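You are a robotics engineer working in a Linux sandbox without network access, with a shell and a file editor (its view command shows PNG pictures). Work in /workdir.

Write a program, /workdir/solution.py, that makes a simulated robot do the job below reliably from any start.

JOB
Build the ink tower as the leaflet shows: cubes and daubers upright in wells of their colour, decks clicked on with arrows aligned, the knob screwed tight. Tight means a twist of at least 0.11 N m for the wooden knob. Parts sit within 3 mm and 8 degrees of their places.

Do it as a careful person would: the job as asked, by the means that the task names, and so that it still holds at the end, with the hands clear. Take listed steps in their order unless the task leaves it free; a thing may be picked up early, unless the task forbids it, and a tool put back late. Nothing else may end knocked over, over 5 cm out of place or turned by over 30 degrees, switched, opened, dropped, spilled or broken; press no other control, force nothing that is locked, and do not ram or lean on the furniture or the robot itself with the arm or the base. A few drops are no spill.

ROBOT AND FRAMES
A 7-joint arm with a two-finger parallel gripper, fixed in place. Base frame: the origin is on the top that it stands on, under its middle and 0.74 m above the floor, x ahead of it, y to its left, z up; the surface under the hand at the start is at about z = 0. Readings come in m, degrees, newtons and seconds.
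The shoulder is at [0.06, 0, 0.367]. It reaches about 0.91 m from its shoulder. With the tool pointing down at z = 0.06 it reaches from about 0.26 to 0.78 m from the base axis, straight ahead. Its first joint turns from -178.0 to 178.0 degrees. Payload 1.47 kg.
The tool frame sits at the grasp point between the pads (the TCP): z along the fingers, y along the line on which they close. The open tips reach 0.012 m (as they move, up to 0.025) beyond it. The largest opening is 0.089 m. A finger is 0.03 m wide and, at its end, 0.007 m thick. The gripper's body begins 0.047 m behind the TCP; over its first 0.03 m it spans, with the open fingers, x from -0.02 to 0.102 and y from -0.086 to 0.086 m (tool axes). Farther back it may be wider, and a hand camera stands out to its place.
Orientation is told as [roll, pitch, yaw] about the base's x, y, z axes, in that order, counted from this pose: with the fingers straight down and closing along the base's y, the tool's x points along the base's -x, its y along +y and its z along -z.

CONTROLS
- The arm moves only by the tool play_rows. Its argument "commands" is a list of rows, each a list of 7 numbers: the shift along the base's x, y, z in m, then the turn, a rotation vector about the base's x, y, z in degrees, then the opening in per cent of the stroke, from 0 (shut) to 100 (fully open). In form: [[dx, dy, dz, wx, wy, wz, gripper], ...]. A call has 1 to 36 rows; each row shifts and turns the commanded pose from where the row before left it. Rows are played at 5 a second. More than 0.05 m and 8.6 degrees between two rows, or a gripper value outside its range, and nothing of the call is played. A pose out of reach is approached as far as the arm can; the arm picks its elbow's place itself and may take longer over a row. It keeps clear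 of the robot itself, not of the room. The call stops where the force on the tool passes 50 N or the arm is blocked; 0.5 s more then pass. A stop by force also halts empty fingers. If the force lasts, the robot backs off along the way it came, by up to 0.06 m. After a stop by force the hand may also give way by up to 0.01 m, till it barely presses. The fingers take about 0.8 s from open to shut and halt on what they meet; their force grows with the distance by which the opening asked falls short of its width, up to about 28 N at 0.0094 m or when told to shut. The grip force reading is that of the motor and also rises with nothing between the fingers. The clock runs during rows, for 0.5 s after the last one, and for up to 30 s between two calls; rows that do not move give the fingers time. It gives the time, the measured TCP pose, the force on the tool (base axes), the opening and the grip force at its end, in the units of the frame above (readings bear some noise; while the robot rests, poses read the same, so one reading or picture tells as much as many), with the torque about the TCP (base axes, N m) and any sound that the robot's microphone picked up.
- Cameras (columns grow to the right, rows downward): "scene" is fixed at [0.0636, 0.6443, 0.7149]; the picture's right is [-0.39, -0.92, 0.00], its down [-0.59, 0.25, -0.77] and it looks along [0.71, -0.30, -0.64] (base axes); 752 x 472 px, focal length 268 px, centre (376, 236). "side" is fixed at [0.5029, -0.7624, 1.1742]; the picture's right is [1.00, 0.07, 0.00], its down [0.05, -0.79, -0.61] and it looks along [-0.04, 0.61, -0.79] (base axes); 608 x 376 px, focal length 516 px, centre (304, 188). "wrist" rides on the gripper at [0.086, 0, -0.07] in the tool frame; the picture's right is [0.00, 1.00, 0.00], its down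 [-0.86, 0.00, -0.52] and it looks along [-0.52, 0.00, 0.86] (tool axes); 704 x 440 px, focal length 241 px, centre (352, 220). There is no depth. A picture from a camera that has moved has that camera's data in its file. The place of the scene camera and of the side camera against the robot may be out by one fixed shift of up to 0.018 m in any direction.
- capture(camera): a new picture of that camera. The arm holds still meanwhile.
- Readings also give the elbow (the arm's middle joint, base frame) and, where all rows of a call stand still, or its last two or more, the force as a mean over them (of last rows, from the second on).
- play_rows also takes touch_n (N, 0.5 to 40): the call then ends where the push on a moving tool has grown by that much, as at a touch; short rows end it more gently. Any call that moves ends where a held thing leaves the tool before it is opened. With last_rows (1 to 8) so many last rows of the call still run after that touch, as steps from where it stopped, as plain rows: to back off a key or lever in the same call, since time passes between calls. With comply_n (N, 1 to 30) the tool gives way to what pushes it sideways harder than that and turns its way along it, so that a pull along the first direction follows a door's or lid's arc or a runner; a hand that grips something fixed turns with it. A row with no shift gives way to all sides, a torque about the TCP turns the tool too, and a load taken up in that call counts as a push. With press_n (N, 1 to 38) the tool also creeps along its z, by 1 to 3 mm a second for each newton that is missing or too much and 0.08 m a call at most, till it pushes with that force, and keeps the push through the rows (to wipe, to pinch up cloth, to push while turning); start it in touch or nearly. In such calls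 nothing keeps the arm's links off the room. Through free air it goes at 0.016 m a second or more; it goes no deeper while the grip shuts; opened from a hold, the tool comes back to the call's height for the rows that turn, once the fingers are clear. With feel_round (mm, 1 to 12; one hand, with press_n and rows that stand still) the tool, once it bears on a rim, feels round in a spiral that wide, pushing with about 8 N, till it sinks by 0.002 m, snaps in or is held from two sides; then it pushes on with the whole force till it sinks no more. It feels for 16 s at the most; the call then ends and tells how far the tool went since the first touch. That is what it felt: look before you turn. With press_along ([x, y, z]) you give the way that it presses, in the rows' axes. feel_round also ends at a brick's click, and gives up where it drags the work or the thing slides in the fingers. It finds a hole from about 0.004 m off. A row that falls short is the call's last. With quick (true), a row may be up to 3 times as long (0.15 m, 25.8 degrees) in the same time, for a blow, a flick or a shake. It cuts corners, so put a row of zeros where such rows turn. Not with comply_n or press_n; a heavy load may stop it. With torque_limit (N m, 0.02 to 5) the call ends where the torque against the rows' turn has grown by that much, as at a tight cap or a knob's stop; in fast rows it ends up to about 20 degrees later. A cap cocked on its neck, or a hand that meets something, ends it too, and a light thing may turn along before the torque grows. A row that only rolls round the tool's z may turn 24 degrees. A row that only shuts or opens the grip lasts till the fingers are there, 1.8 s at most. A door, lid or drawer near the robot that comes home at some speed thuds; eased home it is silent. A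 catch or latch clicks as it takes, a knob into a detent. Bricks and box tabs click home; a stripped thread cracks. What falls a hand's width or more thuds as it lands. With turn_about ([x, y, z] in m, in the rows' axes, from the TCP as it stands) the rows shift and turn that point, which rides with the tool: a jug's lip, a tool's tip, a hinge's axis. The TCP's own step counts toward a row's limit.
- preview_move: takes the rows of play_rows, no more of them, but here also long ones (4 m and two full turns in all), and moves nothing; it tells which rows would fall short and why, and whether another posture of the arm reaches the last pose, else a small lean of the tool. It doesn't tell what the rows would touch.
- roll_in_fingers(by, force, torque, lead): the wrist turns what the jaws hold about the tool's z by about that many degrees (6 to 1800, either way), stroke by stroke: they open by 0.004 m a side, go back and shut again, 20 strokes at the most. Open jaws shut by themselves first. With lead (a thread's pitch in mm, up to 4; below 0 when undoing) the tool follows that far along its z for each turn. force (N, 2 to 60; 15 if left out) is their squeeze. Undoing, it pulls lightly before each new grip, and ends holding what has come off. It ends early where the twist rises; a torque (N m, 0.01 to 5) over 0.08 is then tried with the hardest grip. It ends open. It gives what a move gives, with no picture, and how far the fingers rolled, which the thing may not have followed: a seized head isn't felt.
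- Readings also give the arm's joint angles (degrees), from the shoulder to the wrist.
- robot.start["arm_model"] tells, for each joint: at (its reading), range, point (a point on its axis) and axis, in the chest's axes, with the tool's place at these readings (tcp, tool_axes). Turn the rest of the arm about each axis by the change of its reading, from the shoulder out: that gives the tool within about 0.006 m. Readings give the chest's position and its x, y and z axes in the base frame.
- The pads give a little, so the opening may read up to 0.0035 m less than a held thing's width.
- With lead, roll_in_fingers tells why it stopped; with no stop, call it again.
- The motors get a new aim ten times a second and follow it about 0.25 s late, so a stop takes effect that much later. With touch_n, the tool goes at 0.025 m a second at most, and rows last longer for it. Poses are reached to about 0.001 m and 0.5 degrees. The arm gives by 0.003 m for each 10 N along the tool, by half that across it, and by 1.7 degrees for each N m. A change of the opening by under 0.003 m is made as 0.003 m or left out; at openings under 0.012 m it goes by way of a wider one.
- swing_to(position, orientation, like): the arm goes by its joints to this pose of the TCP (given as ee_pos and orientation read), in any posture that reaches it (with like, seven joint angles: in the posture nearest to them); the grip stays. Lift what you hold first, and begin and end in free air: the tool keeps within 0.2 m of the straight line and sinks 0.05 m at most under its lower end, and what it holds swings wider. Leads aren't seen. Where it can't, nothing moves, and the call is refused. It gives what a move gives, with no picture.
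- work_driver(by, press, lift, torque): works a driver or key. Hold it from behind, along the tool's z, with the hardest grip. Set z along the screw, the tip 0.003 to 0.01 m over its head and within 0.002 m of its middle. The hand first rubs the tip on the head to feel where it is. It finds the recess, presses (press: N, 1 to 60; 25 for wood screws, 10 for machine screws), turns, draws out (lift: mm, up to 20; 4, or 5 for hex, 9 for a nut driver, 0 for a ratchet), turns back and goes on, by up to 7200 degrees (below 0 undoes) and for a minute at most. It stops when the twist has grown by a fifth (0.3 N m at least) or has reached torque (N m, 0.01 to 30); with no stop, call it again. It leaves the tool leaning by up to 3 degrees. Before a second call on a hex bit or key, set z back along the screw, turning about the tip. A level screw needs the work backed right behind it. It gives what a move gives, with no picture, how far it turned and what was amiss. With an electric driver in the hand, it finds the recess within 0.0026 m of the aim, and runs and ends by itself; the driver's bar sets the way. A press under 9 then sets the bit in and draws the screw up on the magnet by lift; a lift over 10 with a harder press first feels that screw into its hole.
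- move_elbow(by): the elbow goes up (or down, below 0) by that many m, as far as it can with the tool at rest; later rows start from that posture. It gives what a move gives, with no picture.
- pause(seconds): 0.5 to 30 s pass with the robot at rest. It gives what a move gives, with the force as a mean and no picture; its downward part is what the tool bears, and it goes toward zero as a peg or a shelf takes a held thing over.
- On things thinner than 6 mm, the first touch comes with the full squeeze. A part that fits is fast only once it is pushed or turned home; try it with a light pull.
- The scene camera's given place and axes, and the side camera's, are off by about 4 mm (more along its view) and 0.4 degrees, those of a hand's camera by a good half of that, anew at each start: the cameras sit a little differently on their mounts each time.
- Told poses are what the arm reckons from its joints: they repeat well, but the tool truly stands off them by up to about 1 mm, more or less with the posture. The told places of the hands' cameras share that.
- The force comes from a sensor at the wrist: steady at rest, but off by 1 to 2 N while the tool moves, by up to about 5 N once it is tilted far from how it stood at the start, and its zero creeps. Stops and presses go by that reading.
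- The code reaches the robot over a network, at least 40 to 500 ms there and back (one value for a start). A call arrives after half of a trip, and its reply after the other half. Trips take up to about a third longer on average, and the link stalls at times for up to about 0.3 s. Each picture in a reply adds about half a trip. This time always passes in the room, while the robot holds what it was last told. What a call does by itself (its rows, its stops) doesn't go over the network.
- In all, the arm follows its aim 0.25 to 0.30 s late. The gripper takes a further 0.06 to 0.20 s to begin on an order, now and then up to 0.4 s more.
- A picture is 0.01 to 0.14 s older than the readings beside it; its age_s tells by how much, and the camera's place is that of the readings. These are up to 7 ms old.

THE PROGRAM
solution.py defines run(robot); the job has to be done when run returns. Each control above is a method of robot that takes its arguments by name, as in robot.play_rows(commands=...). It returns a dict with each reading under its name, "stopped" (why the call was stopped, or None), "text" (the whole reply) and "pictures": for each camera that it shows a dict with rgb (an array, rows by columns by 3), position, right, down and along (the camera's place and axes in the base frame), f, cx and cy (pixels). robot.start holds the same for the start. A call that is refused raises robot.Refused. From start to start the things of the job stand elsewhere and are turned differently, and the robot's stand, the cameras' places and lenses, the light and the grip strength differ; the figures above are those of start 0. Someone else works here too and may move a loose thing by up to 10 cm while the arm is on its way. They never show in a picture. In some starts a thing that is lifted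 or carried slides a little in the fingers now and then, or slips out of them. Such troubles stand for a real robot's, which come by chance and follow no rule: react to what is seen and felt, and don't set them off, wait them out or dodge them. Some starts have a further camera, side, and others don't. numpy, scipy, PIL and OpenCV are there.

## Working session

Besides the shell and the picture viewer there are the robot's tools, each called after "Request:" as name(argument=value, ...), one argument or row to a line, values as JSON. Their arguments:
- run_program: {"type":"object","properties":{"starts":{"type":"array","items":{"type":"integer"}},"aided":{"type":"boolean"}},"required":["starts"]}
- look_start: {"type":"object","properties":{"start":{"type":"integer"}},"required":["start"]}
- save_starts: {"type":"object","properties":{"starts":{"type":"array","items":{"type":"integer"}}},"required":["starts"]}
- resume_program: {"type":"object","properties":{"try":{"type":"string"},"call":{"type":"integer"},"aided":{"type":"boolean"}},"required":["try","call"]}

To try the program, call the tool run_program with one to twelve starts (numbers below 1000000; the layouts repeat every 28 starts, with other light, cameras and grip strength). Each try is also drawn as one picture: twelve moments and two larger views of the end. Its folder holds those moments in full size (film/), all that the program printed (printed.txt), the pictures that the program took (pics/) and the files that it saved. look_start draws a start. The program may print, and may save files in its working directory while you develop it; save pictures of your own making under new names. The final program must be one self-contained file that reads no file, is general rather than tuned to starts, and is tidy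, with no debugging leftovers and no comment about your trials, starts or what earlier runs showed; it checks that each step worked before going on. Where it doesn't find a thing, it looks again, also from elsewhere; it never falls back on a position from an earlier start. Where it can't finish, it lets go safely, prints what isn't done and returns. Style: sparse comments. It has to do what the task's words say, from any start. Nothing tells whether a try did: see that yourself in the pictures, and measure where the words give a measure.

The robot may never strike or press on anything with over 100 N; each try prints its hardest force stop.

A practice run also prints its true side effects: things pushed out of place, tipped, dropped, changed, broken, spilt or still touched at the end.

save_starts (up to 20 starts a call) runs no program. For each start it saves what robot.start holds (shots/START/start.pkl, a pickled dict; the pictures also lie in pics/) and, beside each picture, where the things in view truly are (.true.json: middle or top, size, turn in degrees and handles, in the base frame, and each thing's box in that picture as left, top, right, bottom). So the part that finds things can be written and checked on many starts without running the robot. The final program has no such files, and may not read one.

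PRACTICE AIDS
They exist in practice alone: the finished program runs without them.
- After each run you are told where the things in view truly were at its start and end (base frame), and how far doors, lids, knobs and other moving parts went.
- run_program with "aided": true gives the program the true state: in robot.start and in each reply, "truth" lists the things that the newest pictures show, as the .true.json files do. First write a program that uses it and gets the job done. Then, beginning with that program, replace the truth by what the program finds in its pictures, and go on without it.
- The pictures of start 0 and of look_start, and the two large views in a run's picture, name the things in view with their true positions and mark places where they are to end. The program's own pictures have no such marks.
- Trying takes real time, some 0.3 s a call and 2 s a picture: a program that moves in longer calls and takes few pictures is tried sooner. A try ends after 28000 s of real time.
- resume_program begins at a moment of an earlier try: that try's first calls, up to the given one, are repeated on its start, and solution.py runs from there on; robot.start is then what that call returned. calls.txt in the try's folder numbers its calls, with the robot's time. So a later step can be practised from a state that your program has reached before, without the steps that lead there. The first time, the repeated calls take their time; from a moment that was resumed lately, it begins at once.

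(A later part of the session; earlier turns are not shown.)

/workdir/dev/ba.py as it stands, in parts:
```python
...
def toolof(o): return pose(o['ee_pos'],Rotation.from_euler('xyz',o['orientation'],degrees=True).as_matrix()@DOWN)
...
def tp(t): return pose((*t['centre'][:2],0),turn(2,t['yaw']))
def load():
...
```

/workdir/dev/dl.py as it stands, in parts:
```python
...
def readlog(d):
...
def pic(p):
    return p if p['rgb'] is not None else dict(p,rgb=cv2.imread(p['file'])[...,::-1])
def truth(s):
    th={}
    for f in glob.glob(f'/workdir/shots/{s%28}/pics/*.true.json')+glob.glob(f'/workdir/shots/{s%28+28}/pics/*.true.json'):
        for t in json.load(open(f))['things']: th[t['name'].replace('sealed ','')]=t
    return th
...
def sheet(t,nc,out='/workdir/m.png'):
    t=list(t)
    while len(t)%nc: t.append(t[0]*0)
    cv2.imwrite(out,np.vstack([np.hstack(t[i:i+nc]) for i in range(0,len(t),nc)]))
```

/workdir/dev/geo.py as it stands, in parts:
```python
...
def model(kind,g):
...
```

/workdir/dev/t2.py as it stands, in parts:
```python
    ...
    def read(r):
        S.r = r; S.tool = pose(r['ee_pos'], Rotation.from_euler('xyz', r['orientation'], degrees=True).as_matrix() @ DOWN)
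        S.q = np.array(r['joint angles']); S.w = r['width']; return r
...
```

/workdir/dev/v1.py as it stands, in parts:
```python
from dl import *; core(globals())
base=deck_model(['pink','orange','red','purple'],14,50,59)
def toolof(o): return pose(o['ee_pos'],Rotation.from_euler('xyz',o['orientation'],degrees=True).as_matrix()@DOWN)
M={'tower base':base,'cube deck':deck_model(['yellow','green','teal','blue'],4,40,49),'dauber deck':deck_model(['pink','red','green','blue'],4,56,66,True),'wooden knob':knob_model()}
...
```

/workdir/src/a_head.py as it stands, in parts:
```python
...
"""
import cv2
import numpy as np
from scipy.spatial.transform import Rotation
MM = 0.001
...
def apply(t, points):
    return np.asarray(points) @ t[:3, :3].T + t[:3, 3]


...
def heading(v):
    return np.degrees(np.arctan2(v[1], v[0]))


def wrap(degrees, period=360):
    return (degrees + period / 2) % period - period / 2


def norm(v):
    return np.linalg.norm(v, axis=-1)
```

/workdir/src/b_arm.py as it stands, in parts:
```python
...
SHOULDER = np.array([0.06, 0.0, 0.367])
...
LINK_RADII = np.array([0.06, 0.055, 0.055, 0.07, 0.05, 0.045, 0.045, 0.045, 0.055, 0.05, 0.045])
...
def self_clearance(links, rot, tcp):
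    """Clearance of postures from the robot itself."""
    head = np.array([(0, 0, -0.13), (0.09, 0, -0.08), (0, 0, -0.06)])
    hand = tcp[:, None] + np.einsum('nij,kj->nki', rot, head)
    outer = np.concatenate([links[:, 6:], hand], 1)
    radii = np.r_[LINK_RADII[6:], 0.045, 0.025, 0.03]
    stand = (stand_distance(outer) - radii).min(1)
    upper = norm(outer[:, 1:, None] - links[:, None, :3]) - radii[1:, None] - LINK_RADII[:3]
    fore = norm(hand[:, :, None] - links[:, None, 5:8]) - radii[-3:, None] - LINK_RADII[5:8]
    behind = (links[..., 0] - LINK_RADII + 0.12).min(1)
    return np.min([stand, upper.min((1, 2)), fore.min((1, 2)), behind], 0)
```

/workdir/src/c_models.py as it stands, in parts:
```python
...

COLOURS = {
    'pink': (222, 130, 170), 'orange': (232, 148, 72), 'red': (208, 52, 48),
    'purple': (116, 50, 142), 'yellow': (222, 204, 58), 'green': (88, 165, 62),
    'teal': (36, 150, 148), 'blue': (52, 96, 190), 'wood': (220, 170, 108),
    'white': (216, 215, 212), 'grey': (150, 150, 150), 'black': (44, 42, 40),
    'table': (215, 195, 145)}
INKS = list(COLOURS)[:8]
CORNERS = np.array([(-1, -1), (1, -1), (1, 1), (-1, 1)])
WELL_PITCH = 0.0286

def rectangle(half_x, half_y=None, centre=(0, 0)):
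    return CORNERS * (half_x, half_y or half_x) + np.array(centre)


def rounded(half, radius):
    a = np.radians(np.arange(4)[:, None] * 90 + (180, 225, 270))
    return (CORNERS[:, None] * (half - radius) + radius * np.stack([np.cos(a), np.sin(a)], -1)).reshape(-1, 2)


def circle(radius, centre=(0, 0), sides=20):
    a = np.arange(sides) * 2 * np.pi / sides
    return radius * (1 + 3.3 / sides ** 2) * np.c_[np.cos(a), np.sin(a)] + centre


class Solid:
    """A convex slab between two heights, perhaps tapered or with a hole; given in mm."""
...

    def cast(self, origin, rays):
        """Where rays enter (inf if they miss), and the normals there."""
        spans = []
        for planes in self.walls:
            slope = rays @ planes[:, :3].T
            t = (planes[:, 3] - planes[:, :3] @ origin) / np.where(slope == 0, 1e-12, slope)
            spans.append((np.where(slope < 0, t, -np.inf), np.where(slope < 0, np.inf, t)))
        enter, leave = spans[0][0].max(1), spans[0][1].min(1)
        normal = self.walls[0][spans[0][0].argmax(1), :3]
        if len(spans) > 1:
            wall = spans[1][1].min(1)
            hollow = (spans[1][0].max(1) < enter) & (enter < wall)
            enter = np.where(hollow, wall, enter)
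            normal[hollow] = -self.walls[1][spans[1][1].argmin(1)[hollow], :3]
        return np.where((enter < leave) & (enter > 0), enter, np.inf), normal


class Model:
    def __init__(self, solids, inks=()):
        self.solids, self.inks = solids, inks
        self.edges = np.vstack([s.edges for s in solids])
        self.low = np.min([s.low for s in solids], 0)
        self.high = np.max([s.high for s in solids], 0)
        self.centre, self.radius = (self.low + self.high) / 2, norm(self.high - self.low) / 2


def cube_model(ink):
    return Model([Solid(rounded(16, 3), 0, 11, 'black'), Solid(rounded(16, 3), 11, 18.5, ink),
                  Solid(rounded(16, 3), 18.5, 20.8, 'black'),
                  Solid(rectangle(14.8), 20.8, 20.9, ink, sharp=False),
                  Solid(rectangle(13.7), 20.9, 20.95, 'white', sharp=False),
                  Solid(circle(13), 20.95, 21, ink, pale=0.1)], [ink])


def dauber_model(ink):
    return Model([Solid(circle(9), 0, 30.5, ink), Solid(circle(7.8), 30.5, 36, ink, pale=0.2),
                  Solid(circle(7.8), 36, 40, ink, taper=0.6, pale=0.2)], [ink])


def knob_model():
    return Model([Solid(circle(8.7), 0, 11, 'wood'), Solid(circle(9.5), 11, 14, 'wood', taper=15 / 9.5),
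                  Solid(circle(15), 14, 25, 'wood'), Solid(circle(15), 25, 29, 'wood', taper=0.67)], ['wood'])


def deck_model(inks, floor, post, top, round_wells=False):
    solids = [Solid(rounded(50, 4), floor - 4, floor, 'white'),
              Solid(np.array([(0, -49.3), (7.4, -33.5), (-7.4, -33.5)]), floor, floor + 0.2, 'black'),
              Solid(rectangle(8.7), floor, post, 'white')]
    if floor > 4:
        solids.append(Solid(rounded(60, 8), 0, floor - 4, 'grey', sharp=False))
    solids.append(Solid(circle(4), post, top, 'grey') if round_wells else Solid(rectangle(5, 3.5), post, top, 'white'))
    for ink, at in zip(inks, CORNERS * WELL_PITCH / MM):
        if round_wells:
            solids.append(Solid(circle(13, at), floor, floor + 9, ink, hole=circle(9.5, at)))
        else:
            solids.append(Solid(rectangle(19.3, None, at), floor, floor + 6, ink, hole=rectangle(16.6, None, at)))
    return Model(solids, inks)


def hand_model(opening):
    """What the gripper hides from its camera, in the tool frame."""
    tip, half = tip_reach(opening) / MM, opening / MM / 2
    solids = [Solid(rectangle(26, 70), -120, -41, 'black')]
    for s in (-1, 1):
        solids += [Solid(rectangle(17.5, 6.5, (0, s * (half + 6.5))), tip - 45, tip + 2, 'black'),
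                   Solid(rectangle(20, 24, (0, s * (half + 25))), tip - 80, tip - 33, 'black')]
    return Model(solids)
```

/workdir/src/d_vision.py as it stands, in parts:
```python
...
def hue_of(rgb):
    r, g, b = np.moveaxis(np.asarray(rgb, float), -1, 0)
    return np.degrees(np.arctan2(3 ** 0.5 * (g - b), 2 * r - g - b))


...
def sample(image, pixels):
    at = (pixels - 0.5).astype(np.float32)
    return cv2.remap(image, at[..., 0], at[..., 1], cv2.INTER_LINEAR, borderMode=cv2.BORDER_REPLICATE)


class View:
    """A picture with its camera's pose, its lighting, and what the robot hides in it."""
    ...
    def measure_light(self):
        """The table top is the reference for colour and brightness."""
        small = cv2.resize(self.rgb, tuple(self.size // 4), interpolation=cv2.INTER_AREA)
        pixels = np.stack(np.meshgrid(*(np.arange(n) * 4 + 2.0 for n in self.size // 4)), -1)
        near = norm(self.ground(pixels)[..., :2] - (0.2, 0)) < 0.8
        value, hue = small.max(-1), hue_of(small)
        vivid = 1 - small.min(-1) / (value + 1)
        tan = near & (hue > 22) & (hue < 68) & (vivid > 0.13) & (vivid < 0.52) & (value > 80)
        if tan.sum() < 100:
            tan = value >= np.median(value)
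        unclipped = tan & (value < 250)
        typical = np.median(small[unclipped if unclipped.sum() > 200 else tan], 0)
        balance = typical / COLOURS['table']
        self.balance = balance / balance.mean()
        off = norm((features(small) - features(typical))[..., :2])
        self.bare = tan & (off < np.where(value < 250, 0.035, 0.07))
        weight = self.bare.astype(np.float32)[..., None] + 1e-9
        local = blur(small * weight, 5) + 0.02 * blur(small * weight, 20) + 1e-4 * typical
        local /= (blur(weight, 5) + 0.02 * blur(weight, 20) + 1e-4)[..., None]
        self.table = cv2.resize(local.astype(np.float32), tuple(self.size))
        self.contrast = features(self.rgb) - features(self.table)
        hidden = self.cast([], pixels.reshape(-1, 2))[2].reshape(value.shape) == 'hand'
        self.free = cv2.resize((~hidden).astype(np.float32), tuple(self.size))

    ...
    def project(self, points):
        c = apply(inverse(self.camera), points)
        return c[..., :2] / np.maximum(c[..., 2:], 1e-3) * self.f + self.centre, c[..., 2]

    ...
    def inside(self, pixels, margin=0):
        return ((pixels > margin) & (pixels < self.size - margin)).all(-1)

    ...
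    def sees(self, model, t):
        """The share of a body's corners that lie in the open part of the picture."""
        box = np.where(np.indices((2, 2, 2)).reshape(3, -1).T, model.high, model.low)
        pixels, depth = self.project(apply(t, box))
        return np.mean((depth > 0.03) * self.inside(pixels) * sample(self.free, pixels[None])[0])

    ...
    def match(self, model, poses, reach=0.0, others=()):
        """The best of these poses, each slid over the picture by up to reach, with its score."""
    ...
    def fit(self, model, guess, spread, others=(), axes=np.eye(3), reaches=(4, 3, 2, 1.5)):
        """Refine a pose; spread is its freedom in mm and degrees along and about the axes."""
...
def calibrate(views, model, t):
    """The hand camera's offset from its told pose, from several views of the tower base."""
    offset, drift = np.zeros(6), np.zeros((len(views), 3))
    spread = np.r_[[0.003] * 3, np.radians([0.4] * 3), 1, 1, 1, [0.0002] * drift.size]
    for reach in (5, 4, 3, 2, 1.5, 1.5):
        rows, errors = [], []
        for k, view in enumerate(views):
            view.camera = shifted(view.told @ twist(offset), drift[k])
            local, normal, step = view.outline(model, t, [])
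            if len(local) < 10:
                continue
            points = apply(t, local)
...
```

View /workdir/m.png

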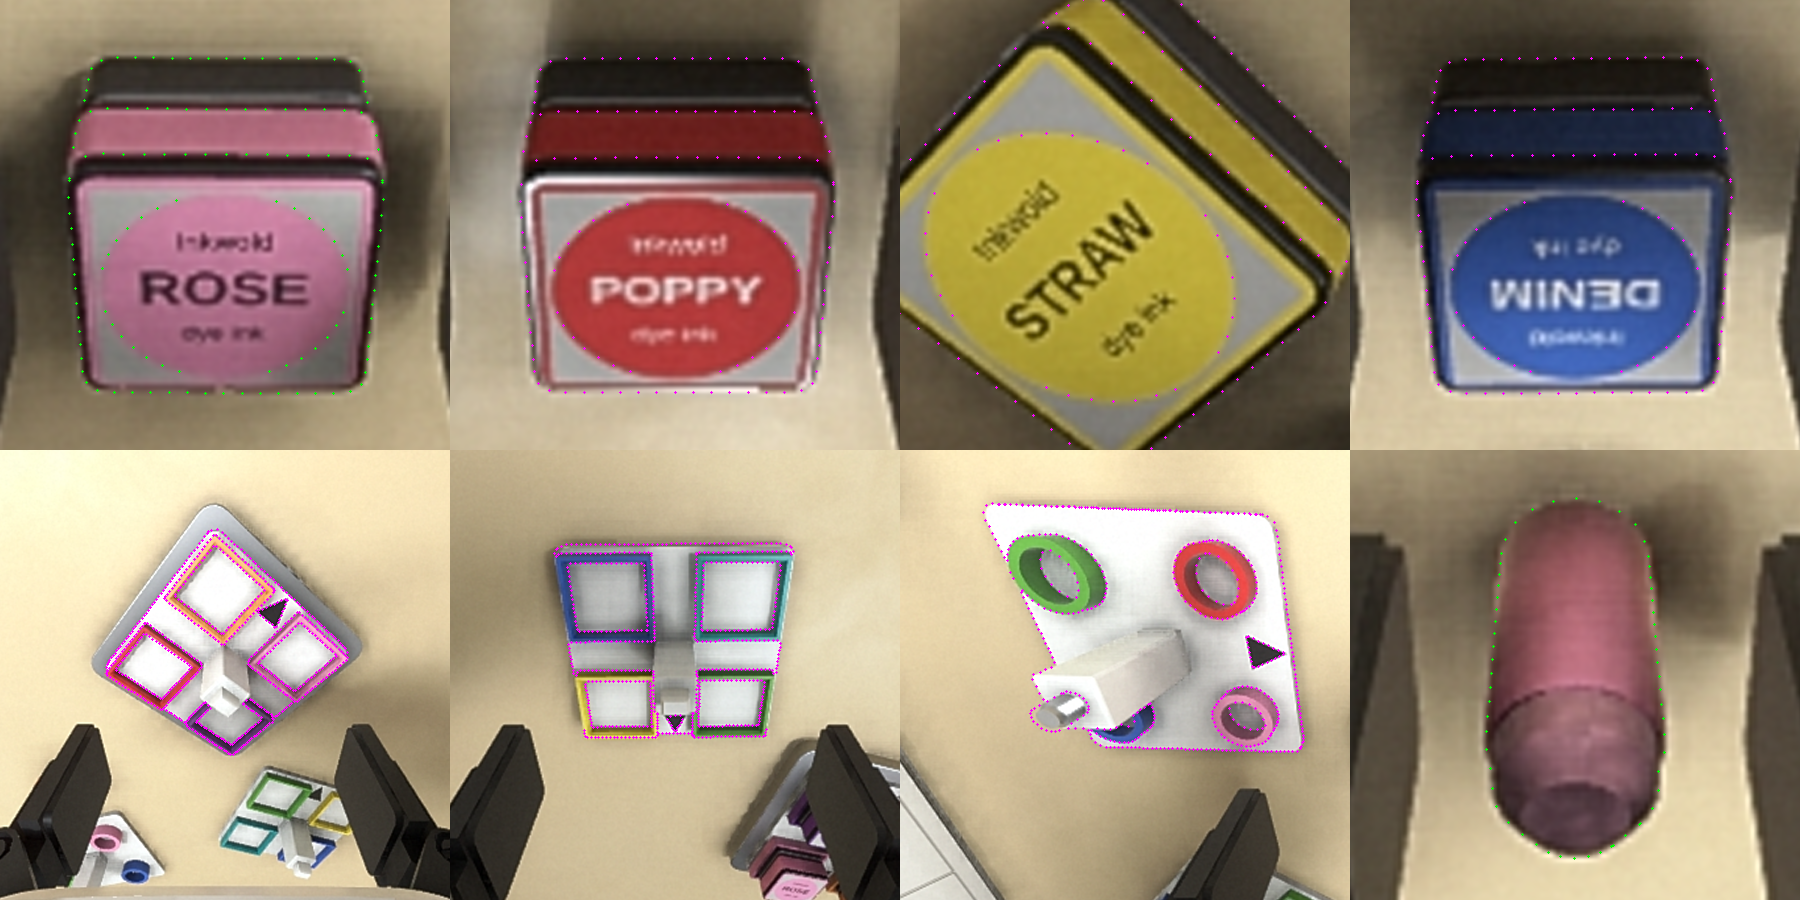

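```bash
cd /workdir; python - <<'E'
s=open('src/c_models.py').read()
a=s.index('def cube_model'); b=s.index('def hand_model')
s=s[:a]+'''def cube_model(ink):
    return Model([Solid(rounded(15.8, 2.4), 0, 10.5, 'black'), Solid(rounded(16, 2.4), 10.5, 18.1, ink),
                  Solid(rounded(15.8, 2.4), 18.1, 20.8, 'black'),
                  Solid(rectangle(14.5), 20.8, 20.85, ink, sharp=False),
                  Solid(rectangle(13.5), 20.85, 20.9, 'white', sharp=False),
                  Solid(circle(13.15), 20.9, 20.95, ink, pale=0.1)], [ink])


def dauber_model(ink):
    return Model([Solid(circle(8.75), 0, 30.6, ink), Solid(circle(7.8), 30.6, 35.6, ink, pale=0.2),
                  Solid(circle(7.8), 35.6, 40, ink, taper=0.52, pale=0.2)], [ink])


def knob_model():
    return Model([Solid(circle(8.7), 0, 11, 'wood'), Solid(circle(9.5), 11, 14, 'wood', taper=15 / 9.5),
                  Solid(circle(15), 14, 25, 'wood'), Solid(circle(15), 25, 29, 'wood', taper=0.67)], ['wood'])


def deck_model(inks, floor, post, top, round_wells=False):
    solids = [Solid(rounded(50.8, 4), floor - 5, floor, 'white'),
              Solid(np.array([(0, -49.5), (7.3, -34), (-7.3, -34)]), floor, floor + 0.2, 'black'),
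              Solid(rectangle(8.8), floor, post, 'white')]
    if floor > 5:
        solids.append(Solid(rounded(60, 8), 0, floor - 5, 'grey', sharp=False))
    solids.append(Solid(circle(4), post, top, 'grey') if round_wells else Solid(rectangle(5, 3.5), post, top, 'white'))
    for ink, at in zip(inks, CORNERS * WELL_PITCH / MM):
        if round_wells:
            solids.append(Solid(circle(13, at), floor, floor + 9, ink, hole=circle(9.7, at)))
        else:
            solids.append(Solid(rectangle(19.45, None, at), floor, floor + 5.9, ink, hole=rectangle(16.7, None, at)))
    return Model(solids, inks)


'''+s[b:]
s=s.replace('WELL_PITCH = 0.0286','WELL_PITCH = 0.029')
open('src/c_models.py','w').write(s)
s=open('dev/v1.py').read()
s=s.replace('14,50,59','15,51,59').replace('4,40,49','5,41,49').replace('4,56,66','5,56,66')
open('dev/v1.py','w').write(s)
s=open('src/d_vision.py').read()
s=s.replace("spread = np.r_[[0.003] * 3, np.radians","spread = np.r_[0.003, 0.003, 0.006, np.radians")
open('src/d_vision.py','w').write(s)
E
cd dev; cat > col.py <<'E'
from v1 import *
rec={}
for s in range(32):
    d=pickle.load(open(f'../shots/{s}/start.pkl','rb')); T=truth(s)
    v=View(d['pictures']['wrist'],tool=toolof(d))
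    W={n:tp(T[n]) for n in M if n in T}
    for n in W:
        m=M[n]
        if v.sees(m,W[n])<.95 or v.project(W[n][:3,3])[1]>.45: continue
        oth=[(M[k],W[k]) for k in W if k!=n]
        sc,t=v.match(m,[W[n]],.008,oth)
        if sc is None: continue
        t,sh=v.fit(m,t,(3,3,0,0,0,0),oth,reaches=(2,1.5))
        mid,dep=v.project(apply(t,m.centre)); h=int(m.radius*v.f/dep*1.5)
        grid=np.floor(mid)+.5+np.stack(np.meshgrid(np.arange(-h,h+1),np.arange(-h,h+1)),-1)
        _,col,name,own=v.cast([(m,t)]+oth,grid.reshape(-1,2)); px=sample(v.rgb,grid)
        lit,_=v.lit(np.ones(3),mid)
        for nm in set(name[own==0]):
            k=cv2.erode(((name==nm)&(own==0)).reshape(grid.shape[:2]).astype('u1'),np.ones((2,2) if n.split()[-1] in('base','deck') else (3,3)))>0
            k&=v.inside(grid)
            if k.sum()>=4: rec.setdefault((n.split()[-1],nm),[]).append(np.r_[np.median(px[k],0)/lit,col.reshape(*k.shape,3)[k].mean(0)])
for k in sorted(rec,key=lambda k:k[::-1]):
    a=np.array(rec[k]); c=a[:,:3]; sat=1-c.min(1)/c.max(1); h=hue_of(np.median(c,0))
    print(k[1].ljust(7),k[0].ljust(7),len(a),np.median(c,0).round(),'model',np.median(a[:,3:],0).round(),'hue',(h+np.percentile(wrap(hue_of(c)-h),[2,50,98])).round(),'sat',np.percentile(sat,[2,50,98]),'val',np.percentile(c.max(1),[2,98]).round())
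E
export OMP_NUM_THREADS=1 OPENBLAS_NUM_THREADS=1; time python col.py
```

```text
black   base    13 [69. 64. 57.] model [44. 42. 40.] hue [17. 36. 59.] sat [0.08 0.16 0.26] val [ 50. 123.]
black   cube    70 [55. 47. 36.] model [31. 29. 28.] hue [23. 33. 53.] sat [0.19 0.37 0.63] val [32. 80.]
black   deck    26 [61. 60. 52.] model [44. 42. 40.] hue [32. 48. 80.] sat [0.07 0.16 0.28] val [ 46. 106.]
blue    cube    9 [ 93. 127. 191.] model [ 70. 109. 192.] hue [-143. -141. -139.] sat [0.44 0.51 0.61] val [177. 204.]
blue    dauber  18 [ 95. 108. 154.] model [ 59.  90. 157.] hue [-145. -138. -130.] sat [0.28 0.38 0.54] val [127. 173.]
blue    deck    26 [ 80.  96. 132.] model [ 47.  87. 171.] hue [-141. -137. -130.] sat [0.24 0.41 0.55] val [ 91. 177.]
green   cube    11 [126. 191.  85.] model [105. 174.  81.] hue [ 95.  98. 103.] sat [0.46 0.55 0.58] val [181. 199.]
green   dauber  14 [ 93. 125.  54.] model [ 80. 134.  61.] hue [82. 90. 93.] sat [0.42 0.6  0.63] val [ 99. 177.]
green   deck    26 [103. 140.  73.] model [ 78. 146.  55.] hue [ 90.  96. 105.] sat [0.4  0.46 0.52] val [ 87. 172.]
grey    base    13 [165. 159. 145.] model [145. 145. 145.] hue [42. 47. 69.] sat [0.06 0.12 0.15] val [131. 221.]
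grey    deck    12 [181. 176. 152.] model [126. 126. 126.] hue [45. 52. 58.] sat [0.11 0.15 0.23] val [135. 199.]
orange  base    13 [209. 156. 106.] model [211. 135.  66.] hue [24. 28. 30.] sat [0.38 0.51 0.61] val [121. 240.]
orange  cube    11 [237. 182. 109.] model [234. 159.  90.] hue [29. 32. 36.] sat [0.49 0.54 0.62] val [211. 278.]
pink    base    13 [212. 156. 159.] model [204. 119. 156.] hue [-8. -4.  1.] sat [0.21 0.27 0.34] val [138. 246.]
pink    cube    13 [258. 179. 195.] model [217. 137. 172.] hue [-15. -12.  -8.] sat [0.29 0.35 0.37] val [242. 280.]
pink    dauber  15 [169. 106. 107.] model [174. 110. 138.] hue [-5. -0.  2.] sat [0.27 0.37 0.41] val [147. 223.]
pink    deck    12 [196. 143. 148.] model [188. 110. 144.] hue [-12.  -8.  -0.] sat [0.25 0.3  0.36] val [117. 244.]
purple  base    13 [111.  89. 112.] model [104.  45. 128.] hue [-64. -58. -45.] sat [0.18 0.26 0.35] val [ 70. 145.]
purple  cube    11 [151.  90. 158.] model [127.  68. 150.] hue [-69. -66. -61.] sat [0.36 0.43 0.48] val [147. 172.]
red     base    13 [176.  91.  77.] model [186.  46.  43.] hue [ 5.  6. 10.] sat [0.42 0.55 0.67] val [ 97. 201.]
red     cube    14 [247.  82.  73.] model [203.  67.  64.] hue [2. 3. 4.] sat [0.65 0.7  0.74] val [226. 255.]
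red     dauber  15 [193.  67.  54.] model [164.  55.  52.] hue [ 5.  7. 34.] sat [0.21 0.72 0.78] val [ 97. 214.]
red     deck    12 [160.  73.  64.] model [173.  43.  40.] hue [3. 5. 6.] sat [0.58 0.62 0.66] val [111. 197.]
teal    cube    13 [ 67. 184. 170.] model [ 54. 153. 151.] hue [170. 173. 175.] sat [0.58 0.64 0.69] val [177. 216.]
teal    deck    14 [ 85. 143. 129.] model [ 33. 138. 136.] hue [156. 164. 171.] sat [0.3  0.4  0.46] val [102. 152.]
white   base    13 [229. 217. 198.] model [210. 209. 206.] hue [39. 46. 55.] sat [0.08 0.13 0.15] val [203. 253.]
white   cube    53 [237. 229. 204.] model [216. 215. 212.] hue [28. 50. 77.] sat [0.06 0.14 0.23] val [209. 275.]
white   deck    26 [219. 220. 195.] model [209. 208. 205.] hue [48. 56. 68.] sat [0.08 0.11 0.16] val [194. 245.]
wood    knob    13 [220. 183. 117.] model [201. 155.  99.] hue [38. 38. 39.] sat [0.45 0.47 0.51] val [178. 240.]
yellow  cube    17 [275. 261.  89.] model [217. 201.  73.] hue [51. 54. 57.] sat [0.6  0.68 0.72] val [243. 312.]
yellow  deck    14 [222. 203. 106.] model [203. 186.  53.] hue [50. 52. 54.] sat [0.46 0.53 0.64] val [163. 241.]
real	0m20.989s
user	0m20.484s
sys	0m0.304s
```

```bash
cd /workdir; python - <<'E'
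s=open('src/c_models.py').read()
a=s.index('COLOURS = {'); b=s.index('INKS =')
s=s[:a]+'''COLOURS = {
    'pink': (228, 150, 178), 'orange': (228, 165, 98), 'red': (222, 64, 60),
    'purple': (128, 72, 152), 'yellow': (236, 222, 80), 'green': (100, 165, 68),
    'teal': (48, 165, 165), 'blue': (72, 108, 192), 'wood': (228, 192, 130),
    'white': (224, 221, 215), 'grey': (160, 157, 155), 'black': (52, 48, 44),
    'table': (208, 192, 155)}
'''+s[b:]
s=s.replace('''    def cast(self, origin, rays):
        """Where rays enter''','''    def moved(self, shift, sharp):
        twin = copy.copy(self)
        twin.walls = [np.c_[w[:, :3], w[:, 3] + w[:, :3] @ shift] for w in self.walls]
        twin.low, twin.high = self.low + shift, self.high + shift
        twin.edges = (self.edges + np.r_[shift, 0, 0, 0])[:None if sharp else 0]
        return twin

    def cast(self, origin, rays):
        """Where rays enter''')
s=s.replace('''        self.centre, self.radius = (self.low + self.high) / 2, norm(self.high - self.low) / 2
''','''        self.centre, self.radius = (self.low + self.high) / 2, norm(self.high - self.low) / 2

    def plus(self, other, shift):
        """This model with another on it; only the topmost deck's edges are kept for measuring."""
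        deck = len(other.inks) > 1
        solids = [s.moved(np.zeros(3), not deck) for s in self.solids]
        return Model(solids + [s.moved(shift, deck) for s in other.solids], other.inks if deck else self.inks)

    def distance(self, points):
        """A lower bound of the distance from the model."""
        return np.min([(points @ s.walls[0][:, :3].T - s.walls[0][:, 3]).max(-1) for s in self.solids], 0)
''')
s=s.replace('''def hand_model(opening):''','''def backdrop_model():
    """The leaflet and the wall behind it: x leads back from the leaflet's foot, y is up."""
    return Model([Solid(np.array([(0, 0), (200, 0), (200, 270), (140, 270)]), -212, 212, 'white', sharp=False),
                  Solid(rectangle(150, 500, (350, 500)), -1000, 1000, 'white', sharp=False)])


def stand_model():
    return Model([Solid(rectangle(178, 175, (-42, 47)), 66, 100, 'black', sharp=False),
                  Solid(circle(112), 0, 66, 'black', sharp=False),
                  Solid(circle(62, (60, 0)), 100, 400, 'white', sharp=False)])


def hand_model(opening):''')
open('src/c_models.py','w').write(s)

s=open('src/a_head.py').read()
s=s.replace('import cv2\n','import copy\nfrom collections import namedtuple\n\nimport cv2\n')
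open('src/a_head.py','w').write(s)

s=open('src/b_arm.py').read()
s=s.replace('''    behind = (links[..., 0] - LINK_RADII + 0.12).min(1)
    return np.min([stand, upper.min((1, 2)), fore.min((1, 2)), behind], 0)''','''    mast = (norm(links[..., :2] - (-0.14, 0.15)) - 0.035 - LINK_RADII).min(1)
    behind = (links[..., 0] - LINK_RADII + 0.23).min(1)
    return np.min([stand, upper.min((1, 2)), fore.min((1, 2)), mast, behind], 0)''')
open('src/b_arm.py','w').write(s)

s=open('src/d_vision.py').read()
s=s.replace('''        self.bare = tan & (off < np.where(value < 250, 0.035, 0.07))
        weight = self.bare.astype(np.float32)[..., None] + 1e-9''','''        weight = np.float32(tan & (off < np.where(value < 250, 0.035, 0.07)))[..., None] + 1e-9''')
open('src/d_vision.py','w').write(s)
E
cd dev; cat > v3.py <<'E'
from v1 import *
def mosaic(views,cell=.005):
    ax=np.arange(-1,1,cell); grid=np.stack([*np.meshgrid(ax+.06,ax),np.zeros((len(ax),)*2)],-1)
    bare=np.zeros(grid.shape[:2]); white=bare.copy()
    for v in views:
        px,d=v.project(grid); ok=(d>.05)*v.inside(px,2)*(sample(v.free,px)>.99)
        rgb=sample(v.rgb,px)/v.balance; c=sample(v.contrast,px)
        viv=1-rgb.min(-1)/(rgb.max(-1)+1)
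        bare=np.maximum(bare,ok*(norm(c[...,:2])<.03)); white=np.maximum(white,ok*(viv<.14)*(c[...,2]>-.08))
    return bare,white
ims=[]
for s in (0,10):
    L=readlog(f'../runs/005_start{s}'); V=[]
    for n,kw,o in L:
        if 'ee_pos' in o: last=o
        if n=='capture': V.append(View(pic(o['pictures']['wrist']),tool=toolof(last)))
    b,w=mosaic(V[:4]); ims.append((np.dstack([w,b,w])*255).astype('u1')[::-1])
for s in (1,4,7,9,13,21):
    d=pickle.load(open(f'../shots/{s}/start.pkl','rb'))
    b,w=mosaic([View(d['pictures']['wrist'],tool=toolof(d)),View(d['pictures']['scene'])]); ims.append((np.dstack([w,b,w])*255).astype('u1')[::-1])
sheet(ims,4)
for s in range(28):
    d=pickle.load(open(f'../shots/{s}/start.pkl','rb')); p=np.array(d['ee_pos'])-SHOULDER*(1,1,0); print(s,'r %.2f az %.0f z %.2f'%(norm(p[:2]),heading(p),p[2]),np.round(d['orientation']),end=' | ')
E
python v3.py
```

```text
0 r 0.43 az -44 z 0.32 [ 0. -0.  0.] | 1 r 0.43 az -66 z 0.29 [0. 0. 0.] | 2 r 0.48 az -34 z 0.26 [ 0.  0. -0.] | 3 r 0.40 az 39 z 0.26 [0. 0. 0.] | 4 r 0.46 az -62 z 0.34 [ 0.  0. -0.] | 5 r 0.40 az -36 z 0.32 [0. 0. 0.] | 6 r 0.42 az -83 z 0.27 [0. 0. 0.] | 7 r 0.48 az -28 z 0.25 [0. 0. 0.] | 8 r 0.31 az -39 z 0.33 [0. 0. 0.] | 9 r 0.38 az -66 z 0.27 [0. 0. 0.] | 10 r 0.40 az -10 z 0.28 [ 0. -0. -0.] | 11 r 0.41 az -18 z 0.28 [0. 0. 0.] | 12 r 0.48 az 39 z 0.30 [0. 0. 0.] | 13 r 0.36 az 50 z 0.25 [ 0. -0.  0.] | 14 r 0.43 az -83 z 0.26 [0. 0. 0.] | 15 r 0.42 az 53 z 0.25 [ 0. -0. -0.] | 16 r 0.40 az -2 z 0.27 [0. 0. 0.] | 17 r 0.45 az -54 z 0.25 [0. 0. 0.] | 18 r 0.43 az -32 z 0.31 [ 0. -0.  0.] | 19 r 0.36 az -41 z 0.34 [0. 0. 0.] | 20 r 0.37 az 63 z 0.28 [0. 0. 0.] | 21 r 0.37 az -99 z 0.29 [0. 0. 0.] | 22 r 0.40 az -13 z 0.29 [0. 0. 0.] | 23 r 0.48 az -35 z 0.30 [0. 0. 0.]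 | 24 r 0.38 az 6 z 0.30 [ 0. -0. -0.] | 25 r 0.42 az 15 z 0.31 [0. 0. 0.] | 26 r 0.52 az -91 z 0.26 [0. 0. 0.] | 27 r 0.40 az -20 z 0.35 [-0.  0.  0.] | 
```

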